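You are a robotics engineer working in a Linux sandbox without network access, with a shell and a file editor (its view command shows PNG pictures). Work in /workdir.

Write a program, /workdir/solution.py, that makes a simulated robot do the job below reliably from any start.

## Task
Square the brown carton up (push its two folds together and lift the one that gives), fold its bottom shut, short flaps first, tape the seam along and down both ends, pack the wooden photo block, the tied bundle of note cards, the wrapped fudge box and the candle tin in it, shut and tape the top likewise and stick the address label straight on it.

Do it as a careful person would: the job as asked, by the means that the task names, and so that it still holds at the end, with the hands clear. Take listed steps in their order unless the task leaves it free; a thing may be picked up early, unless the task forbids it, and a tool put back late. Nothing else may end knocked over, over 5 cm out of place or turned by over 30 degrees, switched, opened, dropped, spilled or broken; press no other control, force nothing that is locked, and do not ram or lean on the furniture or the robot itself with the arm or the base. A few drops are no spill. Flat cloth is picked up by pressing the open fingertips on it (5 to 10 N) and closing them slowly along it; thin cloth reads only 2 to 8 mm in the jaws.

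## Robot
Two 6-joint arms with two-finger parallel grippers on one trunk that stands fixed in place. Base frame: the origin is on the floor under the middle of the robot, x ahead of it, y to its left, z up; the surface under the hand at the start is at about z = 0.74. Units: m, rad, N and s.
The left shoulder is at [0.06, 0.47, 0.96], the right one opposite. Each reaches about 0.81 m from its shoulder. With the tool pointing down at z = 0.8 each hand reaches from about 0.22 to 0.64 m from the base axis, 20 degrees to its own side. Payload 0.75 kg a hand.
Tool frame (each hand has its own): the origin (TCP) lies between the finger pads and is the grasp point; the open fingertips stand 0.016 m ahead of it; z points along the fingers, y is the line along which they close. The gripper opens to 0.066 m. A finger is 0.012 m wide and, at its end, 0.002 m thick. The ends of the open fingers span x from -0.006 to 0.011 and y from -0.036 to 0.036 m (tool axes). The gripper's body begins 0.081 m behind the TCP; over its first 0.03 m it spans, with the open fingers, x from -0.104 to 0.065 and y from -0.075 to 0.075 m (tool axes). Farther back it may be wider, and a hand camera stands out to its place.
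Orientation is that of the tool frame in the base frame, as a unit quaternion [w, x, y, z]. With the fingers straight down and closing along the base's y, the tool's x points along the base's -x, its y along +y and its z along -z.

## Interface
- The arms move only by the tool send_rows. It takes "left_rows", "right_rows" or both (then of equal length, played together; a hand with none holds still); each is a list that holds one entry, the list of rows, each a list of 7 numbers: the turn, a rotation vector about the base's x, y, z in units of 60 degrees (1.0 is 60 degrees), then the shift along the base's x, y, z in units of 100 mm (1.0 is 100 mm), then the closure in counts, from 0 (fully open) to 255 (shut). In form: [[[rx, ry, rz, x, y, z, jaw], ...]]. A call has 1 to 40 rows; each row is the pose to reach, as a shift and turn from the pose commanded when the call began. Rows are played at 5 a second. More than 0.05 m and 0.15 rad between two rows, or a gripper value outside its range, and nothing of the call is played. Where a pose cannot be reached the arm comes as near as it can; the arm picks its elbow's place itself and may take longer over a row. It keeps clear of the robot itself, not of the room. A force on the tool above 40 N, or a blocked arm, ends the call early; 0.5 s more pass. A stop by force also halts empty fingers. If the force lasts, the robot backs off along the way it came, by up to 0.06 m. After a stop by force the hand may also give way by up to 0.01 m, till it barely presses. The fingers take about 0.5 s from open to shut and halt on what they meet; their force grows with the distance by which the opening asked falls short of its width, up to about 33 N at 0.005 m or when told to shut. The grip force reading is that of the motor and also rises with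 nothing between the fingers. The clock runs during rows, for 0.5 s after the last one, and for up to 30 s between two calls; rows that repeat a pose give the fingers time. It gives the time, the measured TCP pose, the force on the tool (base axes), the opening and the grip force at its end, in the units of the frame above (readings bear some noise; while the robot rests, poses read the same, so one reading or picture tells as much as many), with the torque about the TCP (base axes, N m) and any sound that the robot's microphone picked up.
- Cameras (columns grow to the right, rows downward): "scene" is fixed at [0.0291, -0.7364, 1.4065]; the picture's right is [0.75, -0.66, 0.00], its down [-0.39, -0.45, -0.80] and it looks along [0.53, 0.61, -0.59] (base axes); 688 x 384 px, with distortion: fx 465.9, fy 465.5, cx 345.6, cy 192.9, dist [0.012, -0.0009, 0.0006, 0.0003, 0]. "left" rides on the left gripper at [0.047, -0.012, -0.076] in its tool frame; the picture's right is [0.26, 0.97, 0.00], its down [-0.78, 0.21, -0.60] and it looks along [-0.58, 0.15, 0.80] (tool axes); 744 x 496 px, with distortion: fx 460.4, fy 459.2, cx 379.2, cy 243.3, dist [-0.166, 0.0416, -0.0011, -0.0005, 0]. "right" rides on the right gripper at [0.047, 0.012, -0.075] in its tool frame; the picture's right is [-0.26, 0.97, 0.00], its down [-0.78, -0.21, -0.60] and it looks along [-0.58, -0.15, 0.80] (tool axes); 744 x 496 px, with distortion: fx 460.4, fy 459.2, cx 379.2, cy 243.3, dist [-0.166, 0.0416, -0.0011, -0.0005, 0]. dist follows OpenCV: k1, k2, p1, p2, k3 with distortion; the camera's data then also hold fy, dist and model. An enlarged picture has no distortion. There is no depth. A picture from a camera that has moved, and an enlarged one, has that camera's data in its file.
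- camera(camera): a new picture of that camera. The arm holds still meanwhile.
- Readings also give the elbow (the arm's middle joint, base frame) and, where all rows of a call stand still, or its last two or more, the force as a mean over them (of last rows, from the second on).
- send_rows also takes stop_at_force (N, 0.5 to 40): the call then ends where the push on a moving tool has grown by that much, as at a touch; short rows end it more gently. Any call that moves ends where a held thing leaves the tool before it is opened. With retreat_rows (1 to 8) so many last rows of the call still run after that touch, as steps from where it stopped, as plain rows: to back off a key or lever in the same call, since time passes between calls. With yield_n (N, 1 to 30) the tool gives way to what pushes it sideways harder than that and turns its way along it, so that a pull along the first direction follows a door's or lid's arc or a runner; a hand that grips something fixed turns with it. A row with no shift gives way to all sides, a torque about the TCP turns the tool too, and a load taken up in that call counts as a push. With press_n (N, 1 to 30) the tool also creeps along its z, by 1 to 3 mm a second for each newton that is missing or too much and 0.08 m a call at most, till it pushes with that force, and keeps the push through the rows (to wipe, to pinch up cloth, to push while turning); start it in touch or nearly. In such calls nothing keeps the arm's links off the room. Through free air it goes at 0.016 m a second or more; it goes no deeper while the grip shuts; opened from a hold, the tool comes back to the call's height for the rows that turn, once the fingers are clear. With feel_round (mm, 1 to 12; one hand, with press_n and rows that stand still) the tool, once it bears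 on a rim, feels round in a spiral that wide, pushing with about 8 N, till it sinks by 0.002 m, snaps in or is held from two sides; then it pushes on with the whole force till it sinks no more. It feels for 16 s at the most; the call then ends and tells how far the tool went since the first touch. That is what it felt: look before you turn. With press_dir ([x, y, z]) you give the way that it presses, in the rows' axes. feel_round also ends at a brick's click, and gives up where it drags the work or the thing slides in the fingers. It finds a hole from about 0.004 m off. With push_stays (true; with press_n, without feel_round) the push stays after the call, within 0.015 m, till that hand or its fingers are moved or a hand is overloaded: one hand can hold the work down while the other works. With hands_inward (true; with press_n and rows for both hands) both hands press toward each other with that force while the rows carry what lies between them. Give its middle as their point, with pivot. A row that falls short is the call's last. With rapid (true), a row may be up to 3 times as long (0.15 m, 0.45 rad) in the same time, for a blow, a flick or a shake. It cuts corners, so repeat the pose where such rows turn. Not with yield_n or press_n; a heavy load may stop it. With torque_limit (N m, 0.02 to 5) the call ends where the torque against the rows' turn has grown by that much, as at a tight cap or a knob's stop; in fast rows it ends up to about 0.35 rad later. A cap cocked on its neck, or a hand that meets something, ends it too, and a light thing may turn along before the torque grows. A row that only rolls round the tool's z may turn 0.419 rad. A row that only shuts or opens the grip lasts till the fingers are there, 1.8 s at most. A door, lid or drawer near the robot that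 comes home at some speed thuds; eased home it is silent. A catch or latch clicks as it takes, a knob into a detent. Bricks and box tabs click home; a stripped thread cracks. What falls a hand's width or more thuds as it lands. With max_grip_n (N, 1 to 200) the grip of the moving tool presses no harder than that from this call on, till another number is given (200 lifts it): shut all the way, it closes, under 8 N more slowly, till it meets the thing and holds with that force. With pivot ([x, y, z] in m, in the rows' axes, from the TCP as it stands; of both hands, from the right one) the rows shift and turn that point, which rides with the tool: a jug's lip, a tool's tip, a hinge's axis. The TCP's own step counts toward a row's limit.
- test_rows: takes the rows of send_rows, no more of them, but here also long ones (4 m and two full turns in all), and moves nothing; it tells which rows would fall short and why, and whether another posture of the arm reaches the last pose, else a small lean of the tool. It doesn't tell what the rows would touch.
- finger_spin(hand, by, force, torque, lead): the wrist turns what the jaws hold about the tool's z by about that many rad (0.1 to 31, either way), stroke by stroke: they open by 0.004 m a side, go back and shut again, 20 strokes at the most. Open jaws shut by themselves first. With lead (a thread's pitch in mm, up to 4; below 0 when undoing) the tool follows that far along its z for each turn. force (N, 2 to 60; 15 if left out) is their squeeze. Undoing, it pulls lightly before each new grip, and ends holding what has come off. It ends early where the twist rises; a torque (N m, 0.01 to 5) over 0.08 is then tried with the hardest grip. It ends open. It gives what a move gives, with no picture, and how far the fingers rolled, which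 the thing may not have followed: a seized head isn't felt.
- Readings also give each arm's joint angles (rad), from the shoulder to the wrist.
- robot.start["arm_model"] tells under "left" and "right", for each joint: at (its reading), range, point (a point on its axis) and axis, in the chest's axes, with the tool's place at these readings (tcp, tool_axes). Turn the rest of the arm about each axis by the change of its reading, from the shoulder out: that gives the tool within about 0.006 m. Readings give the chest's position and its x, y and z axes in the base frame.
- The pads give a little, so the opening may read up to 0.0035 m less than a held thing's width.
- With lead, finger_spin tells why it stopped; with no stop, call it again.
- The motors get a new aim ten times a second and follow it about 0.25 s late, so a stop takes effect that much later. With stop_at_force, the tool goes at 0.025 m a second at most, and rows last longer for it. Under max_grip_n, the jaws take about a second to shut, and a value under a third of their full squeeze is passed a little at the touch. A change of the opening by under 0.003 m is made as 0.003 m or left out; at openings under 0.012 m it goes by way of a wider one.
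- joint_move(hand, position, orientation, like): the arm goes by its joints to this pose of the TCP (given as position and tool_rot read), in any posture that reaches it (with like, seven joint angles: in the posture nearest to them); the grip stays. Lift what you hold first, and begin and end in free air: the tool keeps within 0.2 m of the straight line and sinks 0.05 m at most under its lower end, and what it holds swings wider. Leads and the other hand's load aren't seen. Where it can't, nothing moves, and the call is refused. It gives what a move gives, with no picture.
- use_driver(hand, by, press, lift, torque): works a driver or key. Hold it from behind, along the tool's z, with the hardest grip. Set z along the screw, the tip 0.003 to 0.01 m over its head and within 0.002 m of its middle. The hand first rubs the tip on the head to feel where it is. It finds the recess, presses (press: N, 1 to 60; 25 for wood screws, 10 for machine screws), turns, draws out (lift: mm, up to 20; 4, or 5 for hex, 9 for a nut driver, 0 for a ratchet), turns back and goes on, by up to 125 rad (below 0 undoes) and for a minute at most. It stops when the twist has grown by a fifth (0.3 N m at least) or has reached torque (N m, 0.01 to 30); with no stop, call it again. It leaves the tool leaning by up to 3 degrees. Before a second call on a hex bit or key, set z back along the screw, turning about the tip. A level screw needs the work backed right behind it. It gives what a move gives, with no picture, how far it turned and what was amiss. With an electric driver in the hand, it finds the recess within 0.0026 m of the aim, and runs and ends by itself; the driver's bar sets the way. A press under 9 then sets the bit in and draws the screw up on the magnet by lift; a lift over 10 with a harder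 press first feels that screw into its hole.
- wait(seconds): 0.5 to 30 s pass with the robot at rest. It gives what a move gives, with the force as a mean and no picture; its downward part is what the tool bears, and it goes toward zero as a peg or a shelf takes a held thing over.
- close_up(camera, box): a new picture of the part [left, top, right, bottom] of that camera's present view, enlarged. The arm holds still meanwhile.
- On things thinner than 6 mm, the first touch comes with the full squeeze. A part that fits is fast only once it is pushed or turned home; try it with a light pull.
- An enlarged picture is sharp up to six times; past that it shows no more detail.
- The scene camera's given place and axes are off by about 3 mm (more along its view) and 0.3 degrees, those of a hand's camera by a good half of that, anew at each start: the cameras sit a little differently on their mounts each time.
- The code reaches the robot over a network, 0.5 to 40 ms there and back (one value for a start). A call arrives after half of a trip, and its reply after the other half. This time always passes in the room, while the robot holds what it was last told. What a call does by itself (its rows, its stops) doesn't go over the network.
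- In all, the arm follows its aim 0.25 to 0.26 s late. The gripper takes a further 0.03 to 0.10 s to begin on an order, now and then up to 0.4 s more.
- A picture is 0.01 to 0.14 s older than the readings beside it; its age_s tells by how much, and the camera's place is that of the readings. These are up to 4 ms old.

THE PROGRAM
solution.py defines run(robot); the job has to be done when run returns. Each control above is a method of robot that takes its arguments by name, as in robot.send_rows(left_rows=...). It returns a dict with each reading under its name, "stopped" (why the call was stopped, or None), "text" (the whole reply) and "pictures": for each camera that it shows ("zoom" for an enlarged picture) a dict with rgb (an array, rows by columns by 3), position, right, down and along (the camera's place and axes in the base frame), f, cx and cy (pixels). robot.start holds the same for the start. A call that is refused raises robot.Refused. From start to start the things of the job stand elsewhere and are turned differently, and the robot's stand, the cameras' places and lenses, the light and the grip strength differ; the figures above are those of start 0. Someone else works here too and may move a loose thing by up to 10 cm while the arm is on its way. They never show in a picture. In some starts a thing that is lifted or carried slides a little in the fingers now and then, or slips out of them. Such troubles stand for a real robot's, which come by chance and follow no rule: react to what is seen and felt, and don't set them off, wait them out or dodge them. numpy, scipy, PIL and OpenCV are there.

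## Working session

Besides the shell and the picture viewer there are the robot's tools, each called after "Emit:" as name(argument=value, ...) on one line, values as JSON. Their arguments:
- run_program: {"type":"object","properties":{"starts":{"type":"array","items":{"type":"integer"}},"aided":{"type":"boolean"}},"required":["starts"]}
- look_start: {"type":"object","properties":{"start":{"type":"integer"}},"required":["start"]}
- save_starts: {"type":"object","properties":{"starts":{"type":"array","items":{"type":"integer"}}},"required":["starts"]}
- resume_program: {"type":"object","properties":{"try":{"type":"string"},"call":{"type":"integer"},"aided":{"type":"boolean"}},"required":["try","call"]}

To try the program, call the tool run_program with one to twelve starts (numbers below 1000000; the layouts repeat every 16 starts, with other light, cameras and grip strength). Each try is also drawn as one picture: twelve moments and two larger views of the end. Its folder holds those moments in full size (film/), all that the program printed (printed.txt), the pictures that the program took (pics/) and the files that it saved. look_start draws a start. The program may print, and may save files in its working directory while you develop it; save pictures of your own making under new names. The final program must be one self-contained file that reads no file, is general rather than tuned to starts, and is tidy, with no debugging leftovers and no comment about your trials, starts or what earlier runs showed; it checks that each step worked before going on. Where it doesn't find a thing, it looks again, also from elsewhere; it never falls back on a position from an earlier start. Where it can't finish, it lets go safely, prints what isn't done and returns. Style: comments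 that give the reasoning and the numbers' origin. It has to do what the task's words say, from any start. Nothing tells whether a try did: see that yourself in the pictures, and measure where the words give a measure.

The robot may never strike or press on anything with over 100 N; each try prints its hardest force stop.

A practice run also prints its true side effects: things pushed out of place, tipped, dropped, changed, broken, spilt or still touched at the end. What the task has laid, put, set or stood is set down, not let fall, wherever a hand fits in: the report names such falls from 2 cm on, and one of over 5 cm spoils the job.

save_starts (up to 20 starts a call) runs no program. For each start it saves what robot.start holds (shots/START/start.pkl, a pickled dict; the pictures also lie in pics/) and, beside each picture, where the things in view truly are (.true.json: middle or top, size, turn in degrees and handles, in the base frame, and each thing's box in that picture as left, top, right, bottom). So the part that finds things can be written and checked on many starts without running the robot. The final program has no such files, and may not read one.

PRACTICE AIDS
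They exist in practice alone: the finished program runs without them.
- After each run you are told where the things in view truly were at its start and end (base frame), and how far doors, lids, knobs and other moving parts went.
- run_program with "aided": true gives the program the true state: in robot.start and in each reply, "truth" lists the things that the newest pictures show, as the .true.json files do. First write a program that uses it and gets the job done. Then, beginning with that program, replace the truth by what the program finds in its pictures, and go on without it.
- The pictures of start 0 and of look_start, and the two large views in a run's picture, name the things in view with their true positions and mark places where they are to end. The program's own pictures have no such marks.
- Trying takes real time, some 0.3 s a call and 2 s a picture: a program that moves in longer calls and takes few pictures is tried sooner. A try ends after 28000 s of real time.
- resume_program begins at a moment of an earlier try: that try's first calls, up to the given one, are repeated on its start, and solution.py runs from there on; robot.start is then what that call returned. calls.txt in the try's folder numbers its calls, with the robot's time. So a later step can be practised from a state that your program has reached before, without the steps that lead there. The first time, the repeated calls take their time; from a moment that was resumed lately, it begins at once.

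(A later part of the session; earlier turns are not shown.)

```bash
cd /workdir && ls && wc -l src/*.py && cat build.sh
```

```text
bl.py
bt.py
build.sh
chk.py
dall.sh
db.pkl
des.py
dry.py
dup.py
dv.py
ed.py
ends.py
ex
film.py
fit.py
fw.py
fw2.py
g.py
gl.py
gunlib.py
last.sh
layouts.py
legs.py
lg.py
lib.py
mk.sh
mkdb.py
mont.py
nf.py
nw.py
old
orth.py
pics
runs
s1.py
s2.py
s3.py
s4.py
s5.py
s6.py
sfm.py
shots
solution.py
sq.py
src
start0
stiff.py
t1.py
t2.py
t3.py
t4.py
t5.py
t6.py
tr.py
tw.py
v
vw.py
vz.py
   121 src/a_base.py
    30 src/b_cam.py
    67 src/c_kin.py
   119 src/c_room.py
   266 src/d_arm.py
   188 src/e_calib.py
   165 src/f_sight.py
   250 src/g_things.py
   326 src/h_bench.py
   176 src/i_carry.py
   411 src/j_carton.py
   274 src/k_tape.py
    89 src/l_pack.py
   107 src/m_label.py
    99 src/w_main.py
   106 src/x_dev.py
  2794 total
#!/bin/bash
cd /workdir; cat src/[a-w]_*.py src/x_dev.py $1 > solution.py; python3 -c "compile(open('solution.py').read(),'s','exec')"
python3 dup.py
```

```bash
cd /workdir && cat src/g_things.py
```

```text
def patch(x0, x1, y0, y1, z, n=5, m=5):
    """An even grid of points on a level rectangle."""
    return np.array([(x, y, z) for x in np.linspace(x0, x1, n) for y in np.linspace(y0, y1, m)])


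def ring(x, y, radius, z, n=16):
    return np.array([vec(x, y, z) + radius * heading(a) for a in np.arange(n) * 2 * math.pi / n])


def outline(a, b, z, n=6):
    """Points round a level rectangle with the half sizes a and b."""
    return np.array([p for s in (-1, 1) for t in np.linspace(-1, 1, 2 * n + 1)[1::2]
                     for p in ((s * a, t * b, z), (t * a, s * b, z))])


class Thing:
    """Something rigid on the table. `parts` and `spots` are in its own axes, with the origin on the table."""

    def __init__(self, name, parts, spots, yaws, grid, least, details=(), clutter=()):
        self.name, self.parts, self.spots, self.yaws, self.grid = name, parts, spots, yaws, grid
        self.least = least  # the edge support and the colour score from which it counts as seen
        self.details = list(details)  # spots that are worth a test only near the thing
        self.clutter = list(clutter)  # parts that stand in the way but show no clean edges
        self.place = None  # x, y, yaw; None while it isn't known to lie on the table
        self.fallen = False  # it has slipped from the fingers, and its place is only a guess

    @property
    def T(self):
        return on_table(*self.place)

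    @property
    def middle(self):
        return np.mean([part.T[:3, 3] for part in self.parts], axis=0)

    @property
    def solids(self):
        return put(self.parts + self.clutter, self.T)

    def moved(self, T):
        """The same thing in another posture or at another level."""
        other = copy.copy(self)
        other.parts, other.clutter = put(self.parts, T), put(self.clutter, T)
        other.spots, other.details = ([(paint, weight, apply(T, p)) for paint, weight, p in spots]
                                      for spots in (self.spots, self.details))
        return other

    def check(self, pictures, place, reach=0.006):
        """Whether the pictures show the thing at about this place; if so, its exact place is noted."""
        turn = 0.1 if self.yaws[1] > self.yaws[0] else 1e-4
        fit = Fit(pictures, lambda p: put(self.parts, on_table(*p)), place, (0.01, 0.01, turn), reach)
        return self.accept(fit, colour_match(pictures, self.spots, fit.p[None])[0])

    def accept(self, fit, colour):
        seen = fit.support > self.least[0] and colour > self.least[1]
        if seen:
            self.place = fit.p
        return seen

    def find(self, pictures, low, high):
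        """The same for anywhere between two corners."""
        step, turn = self.grid
        place = search(pictures, self.spots, (*low, self.yaws[0]), (*high, self.yaws[1]), (step, step, turn))
        if self.details:
            place = search(pictures, self.spots + self.details, (*place[:2] - 0.02, self.yaws[0]),
                           (*place[:2] + 0.02, self.yaws[1]), (0.004, 0.004, 9 * DEG))
        return self.check(pictures, place, step / 4)


class Ware(Thing):
    """A thing to pack; its x runs across its narrow side. Without a length it is round."""

    def __init__(self, name, width, length, height, paint, least):
        self.width, self.height, self.round = width, height, length is None
        self.grip_level = height - (0.012 if height < 0.03 else 0.014)
        a, b = width / 2, (length or width) / 2
        self.bay = block(-a - 0.018, a + 0.018, -0.015, 0.015, 0, height)  # with the room that the fingers need
        if self.round:
            part, yaws, details = drum(0, 0, a, 0, height), (0, 0), [("edge", 1, ring(0, 0, a, height))]
            spots = [(paint, 1, ring(0, 0, 0.65 * a, height, 10)), (paint, -0.5, ring(0, 0, a + 0.012, height, 10))]
        else:
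            part, yaws = block(-a, a, -b, b, 0, height), (-90 * DEG, 90 * DEG)
            spots = [(paint, 1, patch(-0.6 * a, 0.6 * a, -0.7 * b, 0.7 * b, height, 2, 4)),
                     (paint, -0.5, outline(a + 0.012, b + 0.012, height, 2))]
            details = [("edge", 1.5, outline(a, b, height)), ("edge", -0.7, outline(a + 0.009, b + 0.009, height / 2))]
        super().__init__(name, [part], spots, yaws, (0.012, 60 * DEG), (0.55, least), details)


def wares():
    """In the order of packing. Only a part of the photo is of one colour."""
    return [Ware("photo block", 0.054, 0.076, 0.024, "photo", 0.04), Ware("note cards", 0.052, 0.074, 0.020, "mint", 0.3),
            Ware("fudge box", 0.050, 0.068, 0.034, "pink", 0.3), Ware("candle tin", 0.052, None, 0.035, "purple", 0.3)]


def flat_carton():
    """Its x runs from the left fold to the right one; the bottom flaps lie toward -y, the robot's side."""
    spots = [("card", 1, np.r_[outline(0.155, 0.105, 0.006, 4), patch(-0.08, 0.08, -0.04, 0.04, 0.006, 2, 2)]),
             ("card", -1, outline(0.185, 0.133, 0.004, 4))]
    parts = [block(-0.171, 0.171, -0.048, 0.048, 0, 0.007), block(-0.169, 0.169, -0.119, 0.119, 0, 0.0069)]
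    return Thing("flat carton", parts, spots, (-140 * DEG, -40 * DEG), (0.025, 12 * DEG), (0.38, 0.4))


GUN_AXIS = 0.029  # height of the lying gun's middle plane


def tape_gun():
    """The origin is under the roller, x points from the handle to the roller, y to the side of the tape roll."""
    parts = [block(-0.294, -0.167, 0.021, 0.042, 0.012, 0.046), drum(-0.1055, 0.060, 0.054, 0.005, 0.054),
             drum(0, 0, 0.012, 0.004, 0.054)]
    spots = [("red", 1, ring(-0.1055, 0.060, 0.025, 0.055, 8)), ("orange", 1, ring(-0.1055, 0.060, 0.046, 0.054, 10)),
             ("red", 1, patch(-0.285, -0.175, 0.028, 0.035, 0.046, 6, 2)),
             ("red", -0.5, patch(-0.285, -0.175, 0.0, 0.063, 0.03, 4, 2))]
    return Thing("tape gun", parts, spots, (-180 * DEG, 180 * DEG), (0.016, 10 * DEG), (0.55, 1.8),
                 clutter=[block(-0.18, 0.0, 0.0, 0.06, 0, 0.054)])


LABEL_LEVEL = 0.075


def address_label():
    """The label on its feeder; x runs along it, from the end that stands out."""
    z = LABEL_LEVEL
    rim = np.r_[patch(-0.01, 0.075, -0.049, 0.049, z, 5, 2), patch(0.072, 0.072, -0.03, 0.03, z, 1, 4)]
    inner = patch(-0.045, 0.045, -0.03, 0.03, z, 5, 3)
    spots = [("light", 1, inner), ("light", -1, rim), ("slate", 1, rim), ("slate", -0.5, inner)]
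    details = [("edge", 1, outline(0.057, 0.038, z)), ("light", 1, outline(0.054, 0.035, z))]
    return Thing("address label", [block(-0.057, 0.057, -0.038, 0.038, z - 0.0004, z)], spots, (-60 * DEG, 60 * DEG),
                 (0.012, 12 * DEG), (0.52, 0.6), details, [block(-0.034, 0.086, -0.06, 0.06, 0, z - 0.001)])


def stuck_label(z, yaw):
    """The label on a box's top at this height: it hides the colours of card and tape, which show all round it."""
    inner, around = patch(-0.05, 0.05, -0.032, 0.032, z, 6, 5), outline(0.064, 0.045, z)
    spots = [(paint, weight, p) for paint in ("card", "orange") for weight, p in ((-1, inner), (1, around))]
    return Thing("stuck label", [block(-0.057, 0.057, -0.038, 0.038, z, z + 0.0004)], spots, (yaw - 0.6, yaw + 0.6),
                 (0.012, 12 * DEG), (0.45, 0.4))


def straight_edge(pictures, low, high, span, across):
    """Find a long straight edge at the table's level that crosses the axis `across` (0 or 1) between low and high.

    Gives where it crosses, in the middle of the span.
    """
    places, along = np.arange(low, high, 0.002), np.linspace(*span, 14)
    slopes = np.arange(-4, 4.1, 0.5) * DEG
    points = np.zeros((len(slopes), len(places), len(along), 3)) + TABLE
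    points[..., across] = places[:, None] + slopes[:, None, None] * (along - along.mean())
    points[..., 1 - across] = along
    step, count = 0, 0
    for picture in pictures:
        (a, seen_a), (b, seen_b) = (picture.pixels(points + s * 0.003 * np.eye(3)[across]) for s in (-1, 1))
        seen = seen_a & seen_b & (sample(picture.paint("card"), b if across == 0 else a) < 0.3)
        step = step + np.clip(sample(picture.light, b) - sample(picture.light, a), -0.25, 0.25) * seen
        count = count + seen
    score = step.sum(2) / (count.sum(2) + 10) * (1 if across == 0 else -1)
    return places[np.unravel_index(score.argmax(), score.shape)[1]], score.max() / 0.25


CARD = 0.0035  # the card's thickness
LONG, WIDE = 0.1 + CARD / 2, 0.07 + CARD / 2  # from the box's middle to the middle planes of its walls
FLAP = 0.07
FOOT = block(-LONG, LONG, -WIDE, WIDE, 0, 0.01)
RIM_BOTTOM_UP, RIM_UPRIGHT = 0.167, 0.098  # height of the long flaps' creases; the short ones' lie 4 mm lower


class Box:
    """The squared carton, standing. Its x runs along the seam, toward the robot's right."""

    name = "box"

    def __init__(self, place, rim, flaps=(0, 0, 0, 0)):
        self.place, self.rim = vec(*place), rim
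        self.taped = False
        self.corner = 90 * DEG  # angle from the long walls to the short ones
        self.flaps = vec(*flaps) * DEG  # inward angles of the upper flaps at -x, +x (short) and -y, +y (long)

    @property
    def T(self):
        return on_table(*self.place)

    @property
    def top(self):
        return self.rim + CARD / 2

    @property
    def to_fold(self):
        """The angle from its x to the diagonal through the two edges that were the flat carton's folds."""
        return math.atan2(WIDE * math.sin(self.corner), LONG + WIDE * math.cos(self.corner))

    @property
    def state(self):
        return np.r_[self.place, self.corner, self.flaps]

    @property
    def parts(self):
        return self.model(np.r_[0, 0, 0, self.state[3:]], 0)

    @property
    def solids(self):
        return self.model(self.state)

    def model(self, p, level=TABLE):
        """The four walls, then their flaps. Taped shut, it is one block and the tape, which is 0.048 m wide."""
        if self.taped:
            u, v = LONG + CARD / 2, WIDE + CARD / 2
            parts = [block(-u, u, -v, v, 0, self.top), block(-u, u, -0.024, 0.024, self.top - 0.06, self.top)]
            return put(parts, pose((p[0], p[1], level), rot_z(p[2])))
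        u, v = X * LONG, heading(p[3]) * WIDE
        walls, flaps = [], []
        for middle, along, hinge, angle in zip((-u, u, -v, v), (-v, v, u, -u), self.rim - vec(4, 4, 0, 0) / 1e3, p[4:]):
            F = pose((p[0], p[1], level), rot_z(p[2])) @ pose(middle + Z * hinge, rot_z(math.atan2(along[1], along[0])))
            half = np.linalg.norm(along)
            walls.append(block(-half, half, -CARD / 2, CARD / 2, -hinge, 0).moved(F))
            flaps.append(block(CARD - half, half - CARD, -CARD / 2, CARD / 2, 0, FLAP).moved(F @ pose(R=rot_x(-angle))))
        return walls + flaps

    def fit(self, pictures, within, loose):
        """The best fit up to `within` from where the box is thought to be; the flaps in `loose` may stand anyhow."""
        spread = np.r_[0.01, 0.01, 0.1, 0.1, [0.15 if k in loose else 0.05 for k in range(4)]]
        spots = [("card", 1, np.concatenate([part.grown(-0.004).skin(0.05)[::2] for part in self.parts]))]
        span = vec(within, within, 0.15 + 3 * within)
        place = search(pictures, spots, self.place - span, self.place + span, (0.014, 0.014, 0.12))
        guesses = [self.state, np.r_[place, self.state[3:]]]
        if within > 0.05:  # then it may also be turned, or out of square about a diagonal that stays
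            guesses += [guesses[1] + np.r_[0, 0, turn - 0.4 * shear, shear, 0, 0, 0, 0] for turn in (-0.5, -0.25, 0, 0.25, 0.5)
                        for shear in ([0] if self.taped else [-0.9, -0.6, -0.3, 0, 0.3])]
        fits = [Fit(pictures, self.model, guess, spread, 0.008) for guess in guesses]
        state = max(fits, key=lambda fit: fit.support).p
        for k in () if self.taped else loose:
            tries = [np.r_[state[:4 + k], a, state[5 + k:]] for a in np.arange(-90, 111, 4) * DEG]
            # Print and other creases give any angle marks of about 0.5, so only what lies above that counts.
            state = max(tries, key=lambda p: (edge_marks(pictures, self.model(p), 0.0025, [4 + k]) - 0.6).sum() -
                        abs(p[4 + k] - self.flaps[k]))
        return max(fits + [Fit(pictures, self.model, state, spread, 0.004)], key=lambda fit: fit.support)

    def find(self, pictures, within, loose=()):
        """Whether the box shows; if so, its state is noted. With loose flaps, the tape may have failed to hold them."""
        fit = self.fit(pictures, within, loose)
        if self.taped and loose:
            sprung = Box(self.place, self.rim, (90, 90, 50, 50)).fit(pictures, within, loose)
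            if sprung.support > fit.support and sprung.p[6:].min() < 75 * DEG:
                fit, self.taped = sprung, False
        return self.accept(fit)

    def accept(self, fit):
        seen = fit.support > 0.58
        if seen:
            self.place, self.corner, self.flaps = fit.p[:3], fit.p[3], fit.p[4:]
        return seen
```

```bash
cd /workdir && cat src/f_sight.py src/l_pack.py src/w_main.py
```

```text
# Colours as steps from the table's grey in the plane (log R/G, log B/G), where light and shadow look alike:
# the step's direction and spread in degrees, and the lengths at which it begins to count, counts fully, is too long.
PAINTS = {"card": (-57, 14, 0.10, 0.22, 0.8), "mint": (-147, 28, 0.03, 0.10, 0.5), "pink": (15, 25, 0.06, 0.16, 0.7),
          "purple": (62, 20, 0.08, 0.30, 1.6), "photo": (-96, 16, 0.08, 0.30, 2.0), "red": (-4, 16, 0.25, 0.60, 2.5),
          "orange": (-66, 16, 0.55, 0.85, 2.5), "slate": (120, 30, 0.015, 0.05, 0.25)}


def sample(image, uv, fill=0.0):
    """The image's values at the pixels uv."""
    flat = np.clip(uv, -9, 9999).astype(np.float32).reshape(-1, 2)
    rows = np.resize(flat, (len(flat) // 500 + 1, 500, 2))  # remap takes no side over 32767
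    out = cv2.remap(image, rows, None, cv2.INTER_LINEAR, borderValue=(fill,) * 3)
    return out.reshape((-1,) + image.shape[2:])[:len(flat)].reshape(uv.shape[:-1] + image.shape[2:])


class Picture:
    """A view made ready for searching. `grey` is the table's colour in that camera, `hidden_by` what is in the way."""

    def __init__(self, view, grey=(0, 0), hidden_by=()):
        self.view, self.eye, self.hidden_by = view, view.T[:3, 3], list(hidden_by)
        self.image = cv2.GaussianBlur(view.rgb.astype(np.float32), (0, 0), 0.8)
        free = ~finger_mask(view, 8) if view.arm else np.ones((view.h, view.w), bool)
        self.free = cv2.erode(free.astype(np.float32), np.ones((5, 5)), borderValue=0)
        log = np.log(cv2.GaussianBlur(self.image, (0, 0), 1.0) + 4)
        self.light = log[..., 1] - np.median(log[..., 1][free])
        self.chroma = log[..., ::2] - log[..., 1:2] - np.float32(grey)
        self.paints = {}

    def paint(self, name):
        """How much each pixel looks like that paint, 0 to 1."""
        if name not in self.paints:
            length = np.linalg.norm(self.chroma, axis=2)
            if name == "light":
                like = np.clip((self.light + 1.4) / 1.7, 0, 1)
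            elif name == "edge":
                layers = np.dstack([self.light, 1.5 * self.chroma])
                slope = np.linalg.norm(np.dstack(np.gradient(layers, axis=(0, 1))), axis=2)
                like = cv2.GaussianBlur(np.clip(slope / 0.05 - 0.4, 0, 1), (0, 0), 1.5)
            else:
                way, spread, some, full, most = PAINTS[name]
                off = wrap(np.arctan2(self.chroma[..., 1], self.chroma[..., 0]) / DEG - way, 360) / spread
                like = np.exp(-off ** 4 / 2) * np.interp(length, (some, full, most, most * 1.2), (0, 1, 1, 0))
            self.paints[name] = like.astype(np.float32)
        return self.paints[name]

    def pixels(self, points):
        """Where the points show, and whether they do."""
        uv = self.view.project(points)
        seen = (sample(self.free, uv) > 0.99) & ((points - self.eye) @ self.view.T[:3, 2] > 0.03)
        for solid in self.hidden_by:
            seen &= ~solid.hides(self.eye, points.reshape(-1, 3)).reshape(seen.shape)
        return uv, seen

    def contrast(self, ends, reach):
        """For pieces of line in the picture: their normals, and the edge strength at offsets along these."""
        along = ends[:, 1] - ends[:, 0]
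        normal = np.c_[-along[:, 1], along[:, 0]] / (np.linalg.norm(along, axis=1, keepdims=True) + 1e-9)
        offsets = np.arange(-reach - 1, reach + 1.01, 0.5)
        points = ends[:, :1] + along[:, None] * np.linspace(0.1, 0.9, 7)[:, None]
        uv = points[:, :, None] + normal[:, None, None] * offsets[:, None]
        # Averaging along the piece wipes out grain and print. Steps count relative to the brightness, so that
        # they are the same in a shadow; a step in colour counts more, as no shadow makes one.
        rgb = sample(self.image, uv).mean(1)
        step = (rgb[:, 4:] - rgb[:, :-4]) / (rgb[:, 4:] + rgb[:, :-4] + 24) * 2
        grey = step.mean(2)
        strength = np.sqrt(grey ** 2 + 4 * ((step - grey[..., None]) ** 2).sum(2))
        return normal, offsets[2:-2], strength * (sample(self.free, uv[:, 3, 2:-2]) > 0.99)


def table_grey(views):
    """The table's colour in these views of one camera: the commonest nearly grey colour at its level."""
    spots = np.stack(np.meshgrid(np.arange(0.3, 0.6, 0.004), np.arange(-0.6, 0.15, 0.004), [TABLE]), -1).reshape(-1, 3)
    colours = []
    for view in views:
        picture = Picture(view)
        uv, seen = picture.pixels(spots)
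        colours.append(sample(picture.chroma, uv[seen])[sample(picture.light, uv[seen]) > -0.3])
    counts, r, b = np.histogram2d(*np.concatenate(colours).T, bins=(60, 40), range=((-0.3, 0.3), (-0.22, 0.18)))
    i, j = np.unravel_index(cv2.GaussianBlur(counts, (0, 0), 1.5).argmax(), counts.shape)
    return vec(r[i], b[j]) + 0.005


def colour_match(pictures, spots, places):
    """For each place (x, y, yaw): how well the spots, a list of (paint, weight, points), look as they should."""
    score = np.zeros(len(places))
    for paint, weight, p in spots:
        points = spread_out(p, places)
        like, count = np.zeros(points.shape[:2]), np.zeros(points.shape[:2])
        for picture in pictures:
            uv, seen = picture.pixels(points)
            like += sample(picture.paint(paint), uv) * seen
            count += seen
        score += weight * like.sum(1) / (count.sum(1) + 0.15 * len(p))  # a place that is barely seen scores little
    return score


def search(pictures, spots, low, high, step):
    """The place between `low` and `high` with the best colour match, on finer and finer grids."""
    low, high, step = vec(*low), vec(*high), vec(*step)
    for _ in range(3):
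        axes = [np.linspace(a, b, math.ceil((b - a) / d - 1e-6) + 1) for a, b, d in zip(low, high, step)]
        places = np.stack(np.meshgrid(*axes), -1).reshape(-1, 3)
        score = np.concatenate([colour_match(pictures, spots, places[i:i + 3000]) for i in range(0, len(places), 3000)])
        best = places[score.argmax()]
        low, high, step = best - step * (high > low), best + step * (high > low), step / 2.5
    return best


def edge_misses(picture, variants, width, only=None, step=0.012):
    """Compare the edges of variants[0], a list of solids, with the picture, out to about `width` (m) beside them.

    Gives for each piece of edge in sight: how far off the picture shows it (pixels), how clearly (0 to 1), the
    width in pixels, and how far it moves in each of the other variants.
    """
    parts = variants[0]
    own = [part.edges(picture.eye, step)[:None if only is None or k in only else 0] / part.half
           for k, part in enumerate(parts)]
    index = np.repeat(np.arange(len(parts)), [len(e) for e in own])
    ends = np.array([np.concatenate([apply(q.T, e * q.half) for q, e in zip(v, own)]) for v in variants])
    uv, seen = picture.pixels(ends[0])
    middle = ends[0].mean(1)
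    keep = seen.all(1) & (np.linalg.norm(uv[:, 1] - uv[:, 0], axis=1) > 3)
    for k, part in enumerate(parts):
        keep &= (index == k) | ~part.grown(-0.0005).hides(picture.eye, middle)
    if not keep.any():
        return np.zeros(0), np.zeros(0), np.zeros(0), np.zeros((0, len(variants) - 1))
    sigma = np.maximum(width * picture.view.K[0, 0] / np.linalg.norm(middle[keep] - picture.eye, axis=1), 1.2)
    normal, offsets, strength = picture.contrast(uv[keep], math.ceil(min(2.5 * sigma.max(), 60)))
    peak = (strength >= np.roll(strength, 1, 1)) & (strength >= np.roll(strength, -1, 1))
    peak[:, [0, -1]] = False
    merit = peak * strength ** 2 / (strength ** 2 + 0.12 ** 2) * np.exp(-(offsets / sigma[:, None]) ** 2 / 2)
    rows, at = np.arange(len(merit)), np.clip(merit.argmax(1), 1, len(offsets) - 2)
    a, b, c = (strength[rows, at + k] for k in (-1, 0, 1))
    miss = offsets[at] + np.clip(0.25 * (c - a) / np.maximum(2 * b - a - c, 1e-6), -0.25, 0.25)
    moved = picture.view.project(ends[:, keep].mean(2))
    return miss, merit[rows, at], sigma, ((moved[1:] - moved[0]) * normal).sum(2).T


def edge_marks(pictures, parts, width, only=None):
    """For each piece of the parts' edges in sight, how clearly the pictures show it: 0 to 1."""
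    return np.minimum(np.concatenate([edge_misses(picture, [parts], width, only)[1] for picture in pictures]) / 0.4, 1)


class Fit:
    """Fits the edges of model(p), a list of solids, to pictures, starting at a guess for p with this spread.

    The band in which edges are looked for shrinks from `reach` to about a pixel.
    """

    def __init__(self, pictures, model, guess, spread, reach=0.006):
        guess, spread = np.array(guess, float), np.array(spread, float)
        self.p = guess.copy()
        for width in np.r_[np.geomspace(reach, 0.0012, 7), 0.0012]:
            variants = [model(self.p)] + [model(self.p + 1e-4 * e) for e in np.eye(len(guess))]
            H, g = np.diag(spread ** -2), (guess - self.p) / spread ** 2
            for picture in pictures:
                miss, merit, sigma, J = edge_misses(picture, variants, width)
                weighted = J.T * merit / sigma ** 2 / 1e-4
                H, g = H + weighted @ J / 1e-4, g + weighted @ miss
            self.p = self.p + np.linalg.solve(H, g)
        self.doubt = np.sqrt(np.diag(np.linalg.inv(H)))
        marks = edge_marks(pictures, model(self.p), 0.0012)
        self.support = marks.sum() / (len(marks) + 3)  # the share of the edges that show; little if few are in sight


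FLOOR = 0.0075  # the box's floor is two layers of card
# Where each ware is set down in the box, and the end that it is then pushed to. The hand's rail fits between the
# short flaps only near the middle. The two low wares go to the ends, where the short flaps dip in when they are folded.
SLOTS = [((-0.018, 0), -1), ((0.012, 0), 1), ((0, 0.032), 0), ((0, -0.036), 0)]


def in_box(x, y, z, lean=0):
    """The hand reaching into the box, with its camera toward the robot."""
    return at_tip(vec(x, y, FLOOR + z), aim(-Z, -X) @ rot_y(lean * DEG))


def way_in(box, ware, slot, lean):
    """Down into the box nearer its middle, so that the ware can't catch on the rim, then over to the slot."""
    x, y = slot
    return [box.T @ in_box(x, y * share, ware.grip_level + z, lean) for share, z in ((0.6, 0.13), (0.6, 0.055), (1, 0.043), (1, 0))]


def packing_sweep(bench, box):
    hands = [Hand(bench.right, T, OPEN) for ware, (slot, _) in zip(bench.wares, SLOTS) for T in way_in(box, ware, slot, 0)]
    return Sweep(hands, box.solids + [FOOT.moved(box.T)])


def push_to_end(bench, ware, x, end):
    """The shut fingers go down behind the ware and open, which pushes it on beyond where the hand could go."""
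    arm, B = bench.right, bench.box.T
    behind = x - end * (ware.width / 2 + 0.008)
    bench.go(arm, B @ in_box(behind, 0, 0.042), jaw=SHUT)
    bench.settle(arm)
    bench.go(arm, B @ in_box(behind, 0, 0.0095), step=0.01)
    bench.go(arm, B @ in_box(end * 0.008, 0, 0.0095), step=0.005)
    for jaw in (0.022, 0.044, OPEN, 0.055):
        bench.grip(arm, jaw)
    bench.go(arm, B @ in_box(0, 0, 0.045))


def pack(bench, ware, slot, end):
    arm, box = bench.right, bench.box
    if ware.place is None:  # it has slipped out over the box and lies in it
        return
    bench.see_box()
    leans = [(abs(lean) / 100, lean) for lean in (0, -5, 5, -10, 10)]
    lean = choose(leans, lambda lean: Sweep(Hand(arm, T, OPEN) for T in way_in(box, ware, slot, lean)).merit(
        [solid.grown(-0.003) for solid in box.solids], 0.012), f"packing the {ware.name}")
    holds = [pose(-FLOOR * Z, rot_z(turn * DEG)) @ in_box(0, 0, ware.grip_level, lean) for turn in range(0, 360, 30 if ware.round else 180)]

    def best_hold(place):
        return max(((grasp_merit(bench, arm, ware, on_table(*place) @ G), G) for G in holds), key=lambda pair: pair[0])

    if best_hold(ware.place)[0] < 0.6:  # then it is first brought within the right hand's reach
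        near = vec(bench.front + 0.07, box.place[1] + 0.22)
        places = free_places(bench, ware, np.zeros((0, 3)), lambda p: 2 * np.linalg.norm(p[:, :2] - near, axis=1))
        move_ware(bench, ware, places, lambda place: best_hold(place)[0])
    pick_up(bench, arm, ware, best_hold(ware.place)[1])
    way = way_in(box, ware, slot, lean)
    bench.travel(arm, way[0])
    bench.settle(arm)
    bench.go(arm, *way[1:3], step=0.015)
    on_floor = put_down(bench, arm, way[3], on_top=True)
    ware.place = None
    if end and on_floor:
        push_to_end(bench, ware, slot[0], end)
    bench.go(arm, way[1], way[0])


def find_fallen(bench, ware):
    """A ware that slipped out over the open box is looked for in there first."""
    box = bench.box
    if box and box.rim == RIM_UPRIGHT and clearance(ware.T[None, :3, 3], [FOOT.moved(box.T)]) < 0.03:
        picture = bench.view([bench.right], ware, apply(box.T, FLOOR * Z), Z, 0.34)
        inside = ware.moved(pose(FLOOR * Z))
        if inside.find([picture], box.place[:2] - 0.08, box.place[:2] + 0.08):
            if clearance(inside.T[None, :3, 3], [FOOT.moved(box.T)]) <= 0:
                ware.place = None
    if ware.place is not None:
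        bench.seek(ware)
    ware.fallen = False


def open_up(bench):
    bench.attempt(spread_long_flaps)
    bench.attempt(pull_box, bench.spots["pack"])
    bench.wanted = np.zeros((0, 3))


def pack_all(bench):
    for ware, slot in zip(bench.wares, SLOTS):
        bench.attempt(pack, ware, *slot)


def closing_sweep(bench, box):
    return (flap_sweep(bench, box, on_short_flap, (-18, 90, 155)) + flap_sweep(bench, box, on_long_flap, (-15, 90)) +
            taping_sweep(bench, box))


def work_sweep(bench, place):
    """Both hands work on the box at this place, bottom up and upright."""
    upright = Box(place, RIM_UPRIGHT, (0, 0, -60, -60))
    return (closing_sweep(bench, Box(place, RIM_BOTTOM_UP)) + closing_sweep(bench, upright) +
            flap_sweep(bench, upright, in_long_flap, (12, -105)) + flap_sweep(bench, upright, on_long_flap, (-75,)))


def plan_spots(bench):
    """Choose where the carton is to be for each step: within reach, and as far right as that and the gun allow."""
    fixtures = bench.fixtures()

    def overhang(place):
        return max(0, bench.front - apply(on_table(*place), outline(LONG, WIDE, 0))[:, 0].min())

    def for_work(place):
        merit = work_sweep(bench, place).merit(bench.fixtures(bench.gun))
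        try:
            return merit if merit <= 0 or plan_raising(bench, Box(place, RIM_BOTTOM_UP, (90, 90, 50, 50))) else 0
        except Failed:
            return 0

    def grid(xs, ys, yaws, cost):
        return [(cost(x, y, yaw) + 5 * overhang(place), place)
                for x in xs for y in ys for yaw in yaws for place in [vec(x, y, yaw * DEG)] if overhang(place) < 0.045]

    xs = np.arange(0.345, 0.44, 0.015)
    y_work = np.clip(bench.gun.place[1] + 0.45, -0.1, 0)
    spots = bench.spots = {"flat": choose_flat_spot(bench)}
    spots["work"] = choose(grid(xs, np.arange(-0.12, 0.05, 0.02), (-60, -50, -40), lambda x, y, yaw: 2 * abs(y - y_work) + abs(yaw + 50) / 100 + abs(x - 0.375)),
                           for_work, "working on the box")
    spots["turn"] = choose(grid(xs, np.arange(-0.2, 0.01, 0.02), (-90,), lambda x, y, yaw: abs(y - spots["work"][1] + 0.04) + abs(x - 0.4)),
                           lambda place: min(turning_sweep(bench, place).merit(fixtures), caging_merit(bench, Box(place, RIM_BOTTOM_UP))),
                           "turning the box over")
    spots["pack"] = choose(grid(xs, np.arange(-0.27, -0.05, 0.02), (-90, -70, -50), lambda x, y, yaw: 2 * (y + 0.27) + abs(yaw + 50) / 200 + abs(x - 0.39)),
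                           lambda place: packing_sweep(bench, Box(place, RIM_UPRIGHT, (0, 0, -60, -60))).merit(fixtures), "packing")
    stations = [box_in_stance(standing_up(spots["flat"])[-1]).T, on_table(*spots["work"]), on_table(*spots["turn"])]
    moves = Sweep([], [FOOT.moved(F) for a, b in zip(stations, stations[1:]) for F in line(a, b, 0.04, 0.2)] +
                  [block(-0.13, 0.13, -0.17, 0.17, 0, 0.01).moved(on_table(*spots["pack"]))])  # a hand must get at the wares
    sweeps = squaring_sweep(bench, spots["flat"]), work_sweep(bench, spots["work"]), turning_sweep(bench, spots["turn"]), moves
    bench.wanted = np.concatenate([sweep.low for sweep in sweeps])


def empty_hands(bench):
    """Stop pushing, let go of any flap, and put back what the hands hold."""
    for arm in bench.arms:
        arm.relax()
        arm.goal, arm.q_goal = arm.pose, arm.q  # a move may have been given up before it was played
    bench.regain()
    for arm in bench.arms:
        if not arm.thing and arm.jaw == SHUT and arm.width > 0.0007:
            bench.grip(arm, min(arm.width + 0.02, OPEN))
    for arm in bench.arms:
        if arm.thing is bench.gun:
            bench.park(bench.left)
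            return_gun(bench)
        elif arm.thing:
            bench.travel(arm, shifted(arm.taken_at, 0.03 * Z))
            put_down(bench, arm, arm.taken_at, on_top=True)


def bring_to_work(bench):
    bench.attempt(pull_box, bench.spots["work"])
    make_room(bench, closing_sweep(bench, bench.box))


def shut_flaps(bench):
    bench.attempt(fold_short_flaps)
    bench.attempt(fold_long_flaps)


STEPS = [("finding the things", [survey, touch_table, plan_spots]),
         ("squaring the carton", [clear_table, square_up]),
         ("folding its bottom shut", [bring_to_work, shut_flaps]),
         ("taping the bottom", [tape_seam]),
         ("packing", [turn_over, open_up, pack_all]),
         ("shutting the top", [bring_to_work, shut_flaps]),
         ("taping the top", [tape_seam]),
         ("sticking the label on", [stick_label, Bench.park])]


def run(robot):
    bench = Bench(robot)
    for k, (_, actions) in enumerate(STEPS):
        try:
            for action in actions:
                action(bench)
        except Failed as why:
            print(f"Stopped, as {why}. Not done: {', '.join(name for name, _ in STEPS[k:])}.")
            for action in (empty_hands, Bench.park):
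                with contextlib.suppress(Failed):
                    action(bench)
            return
```

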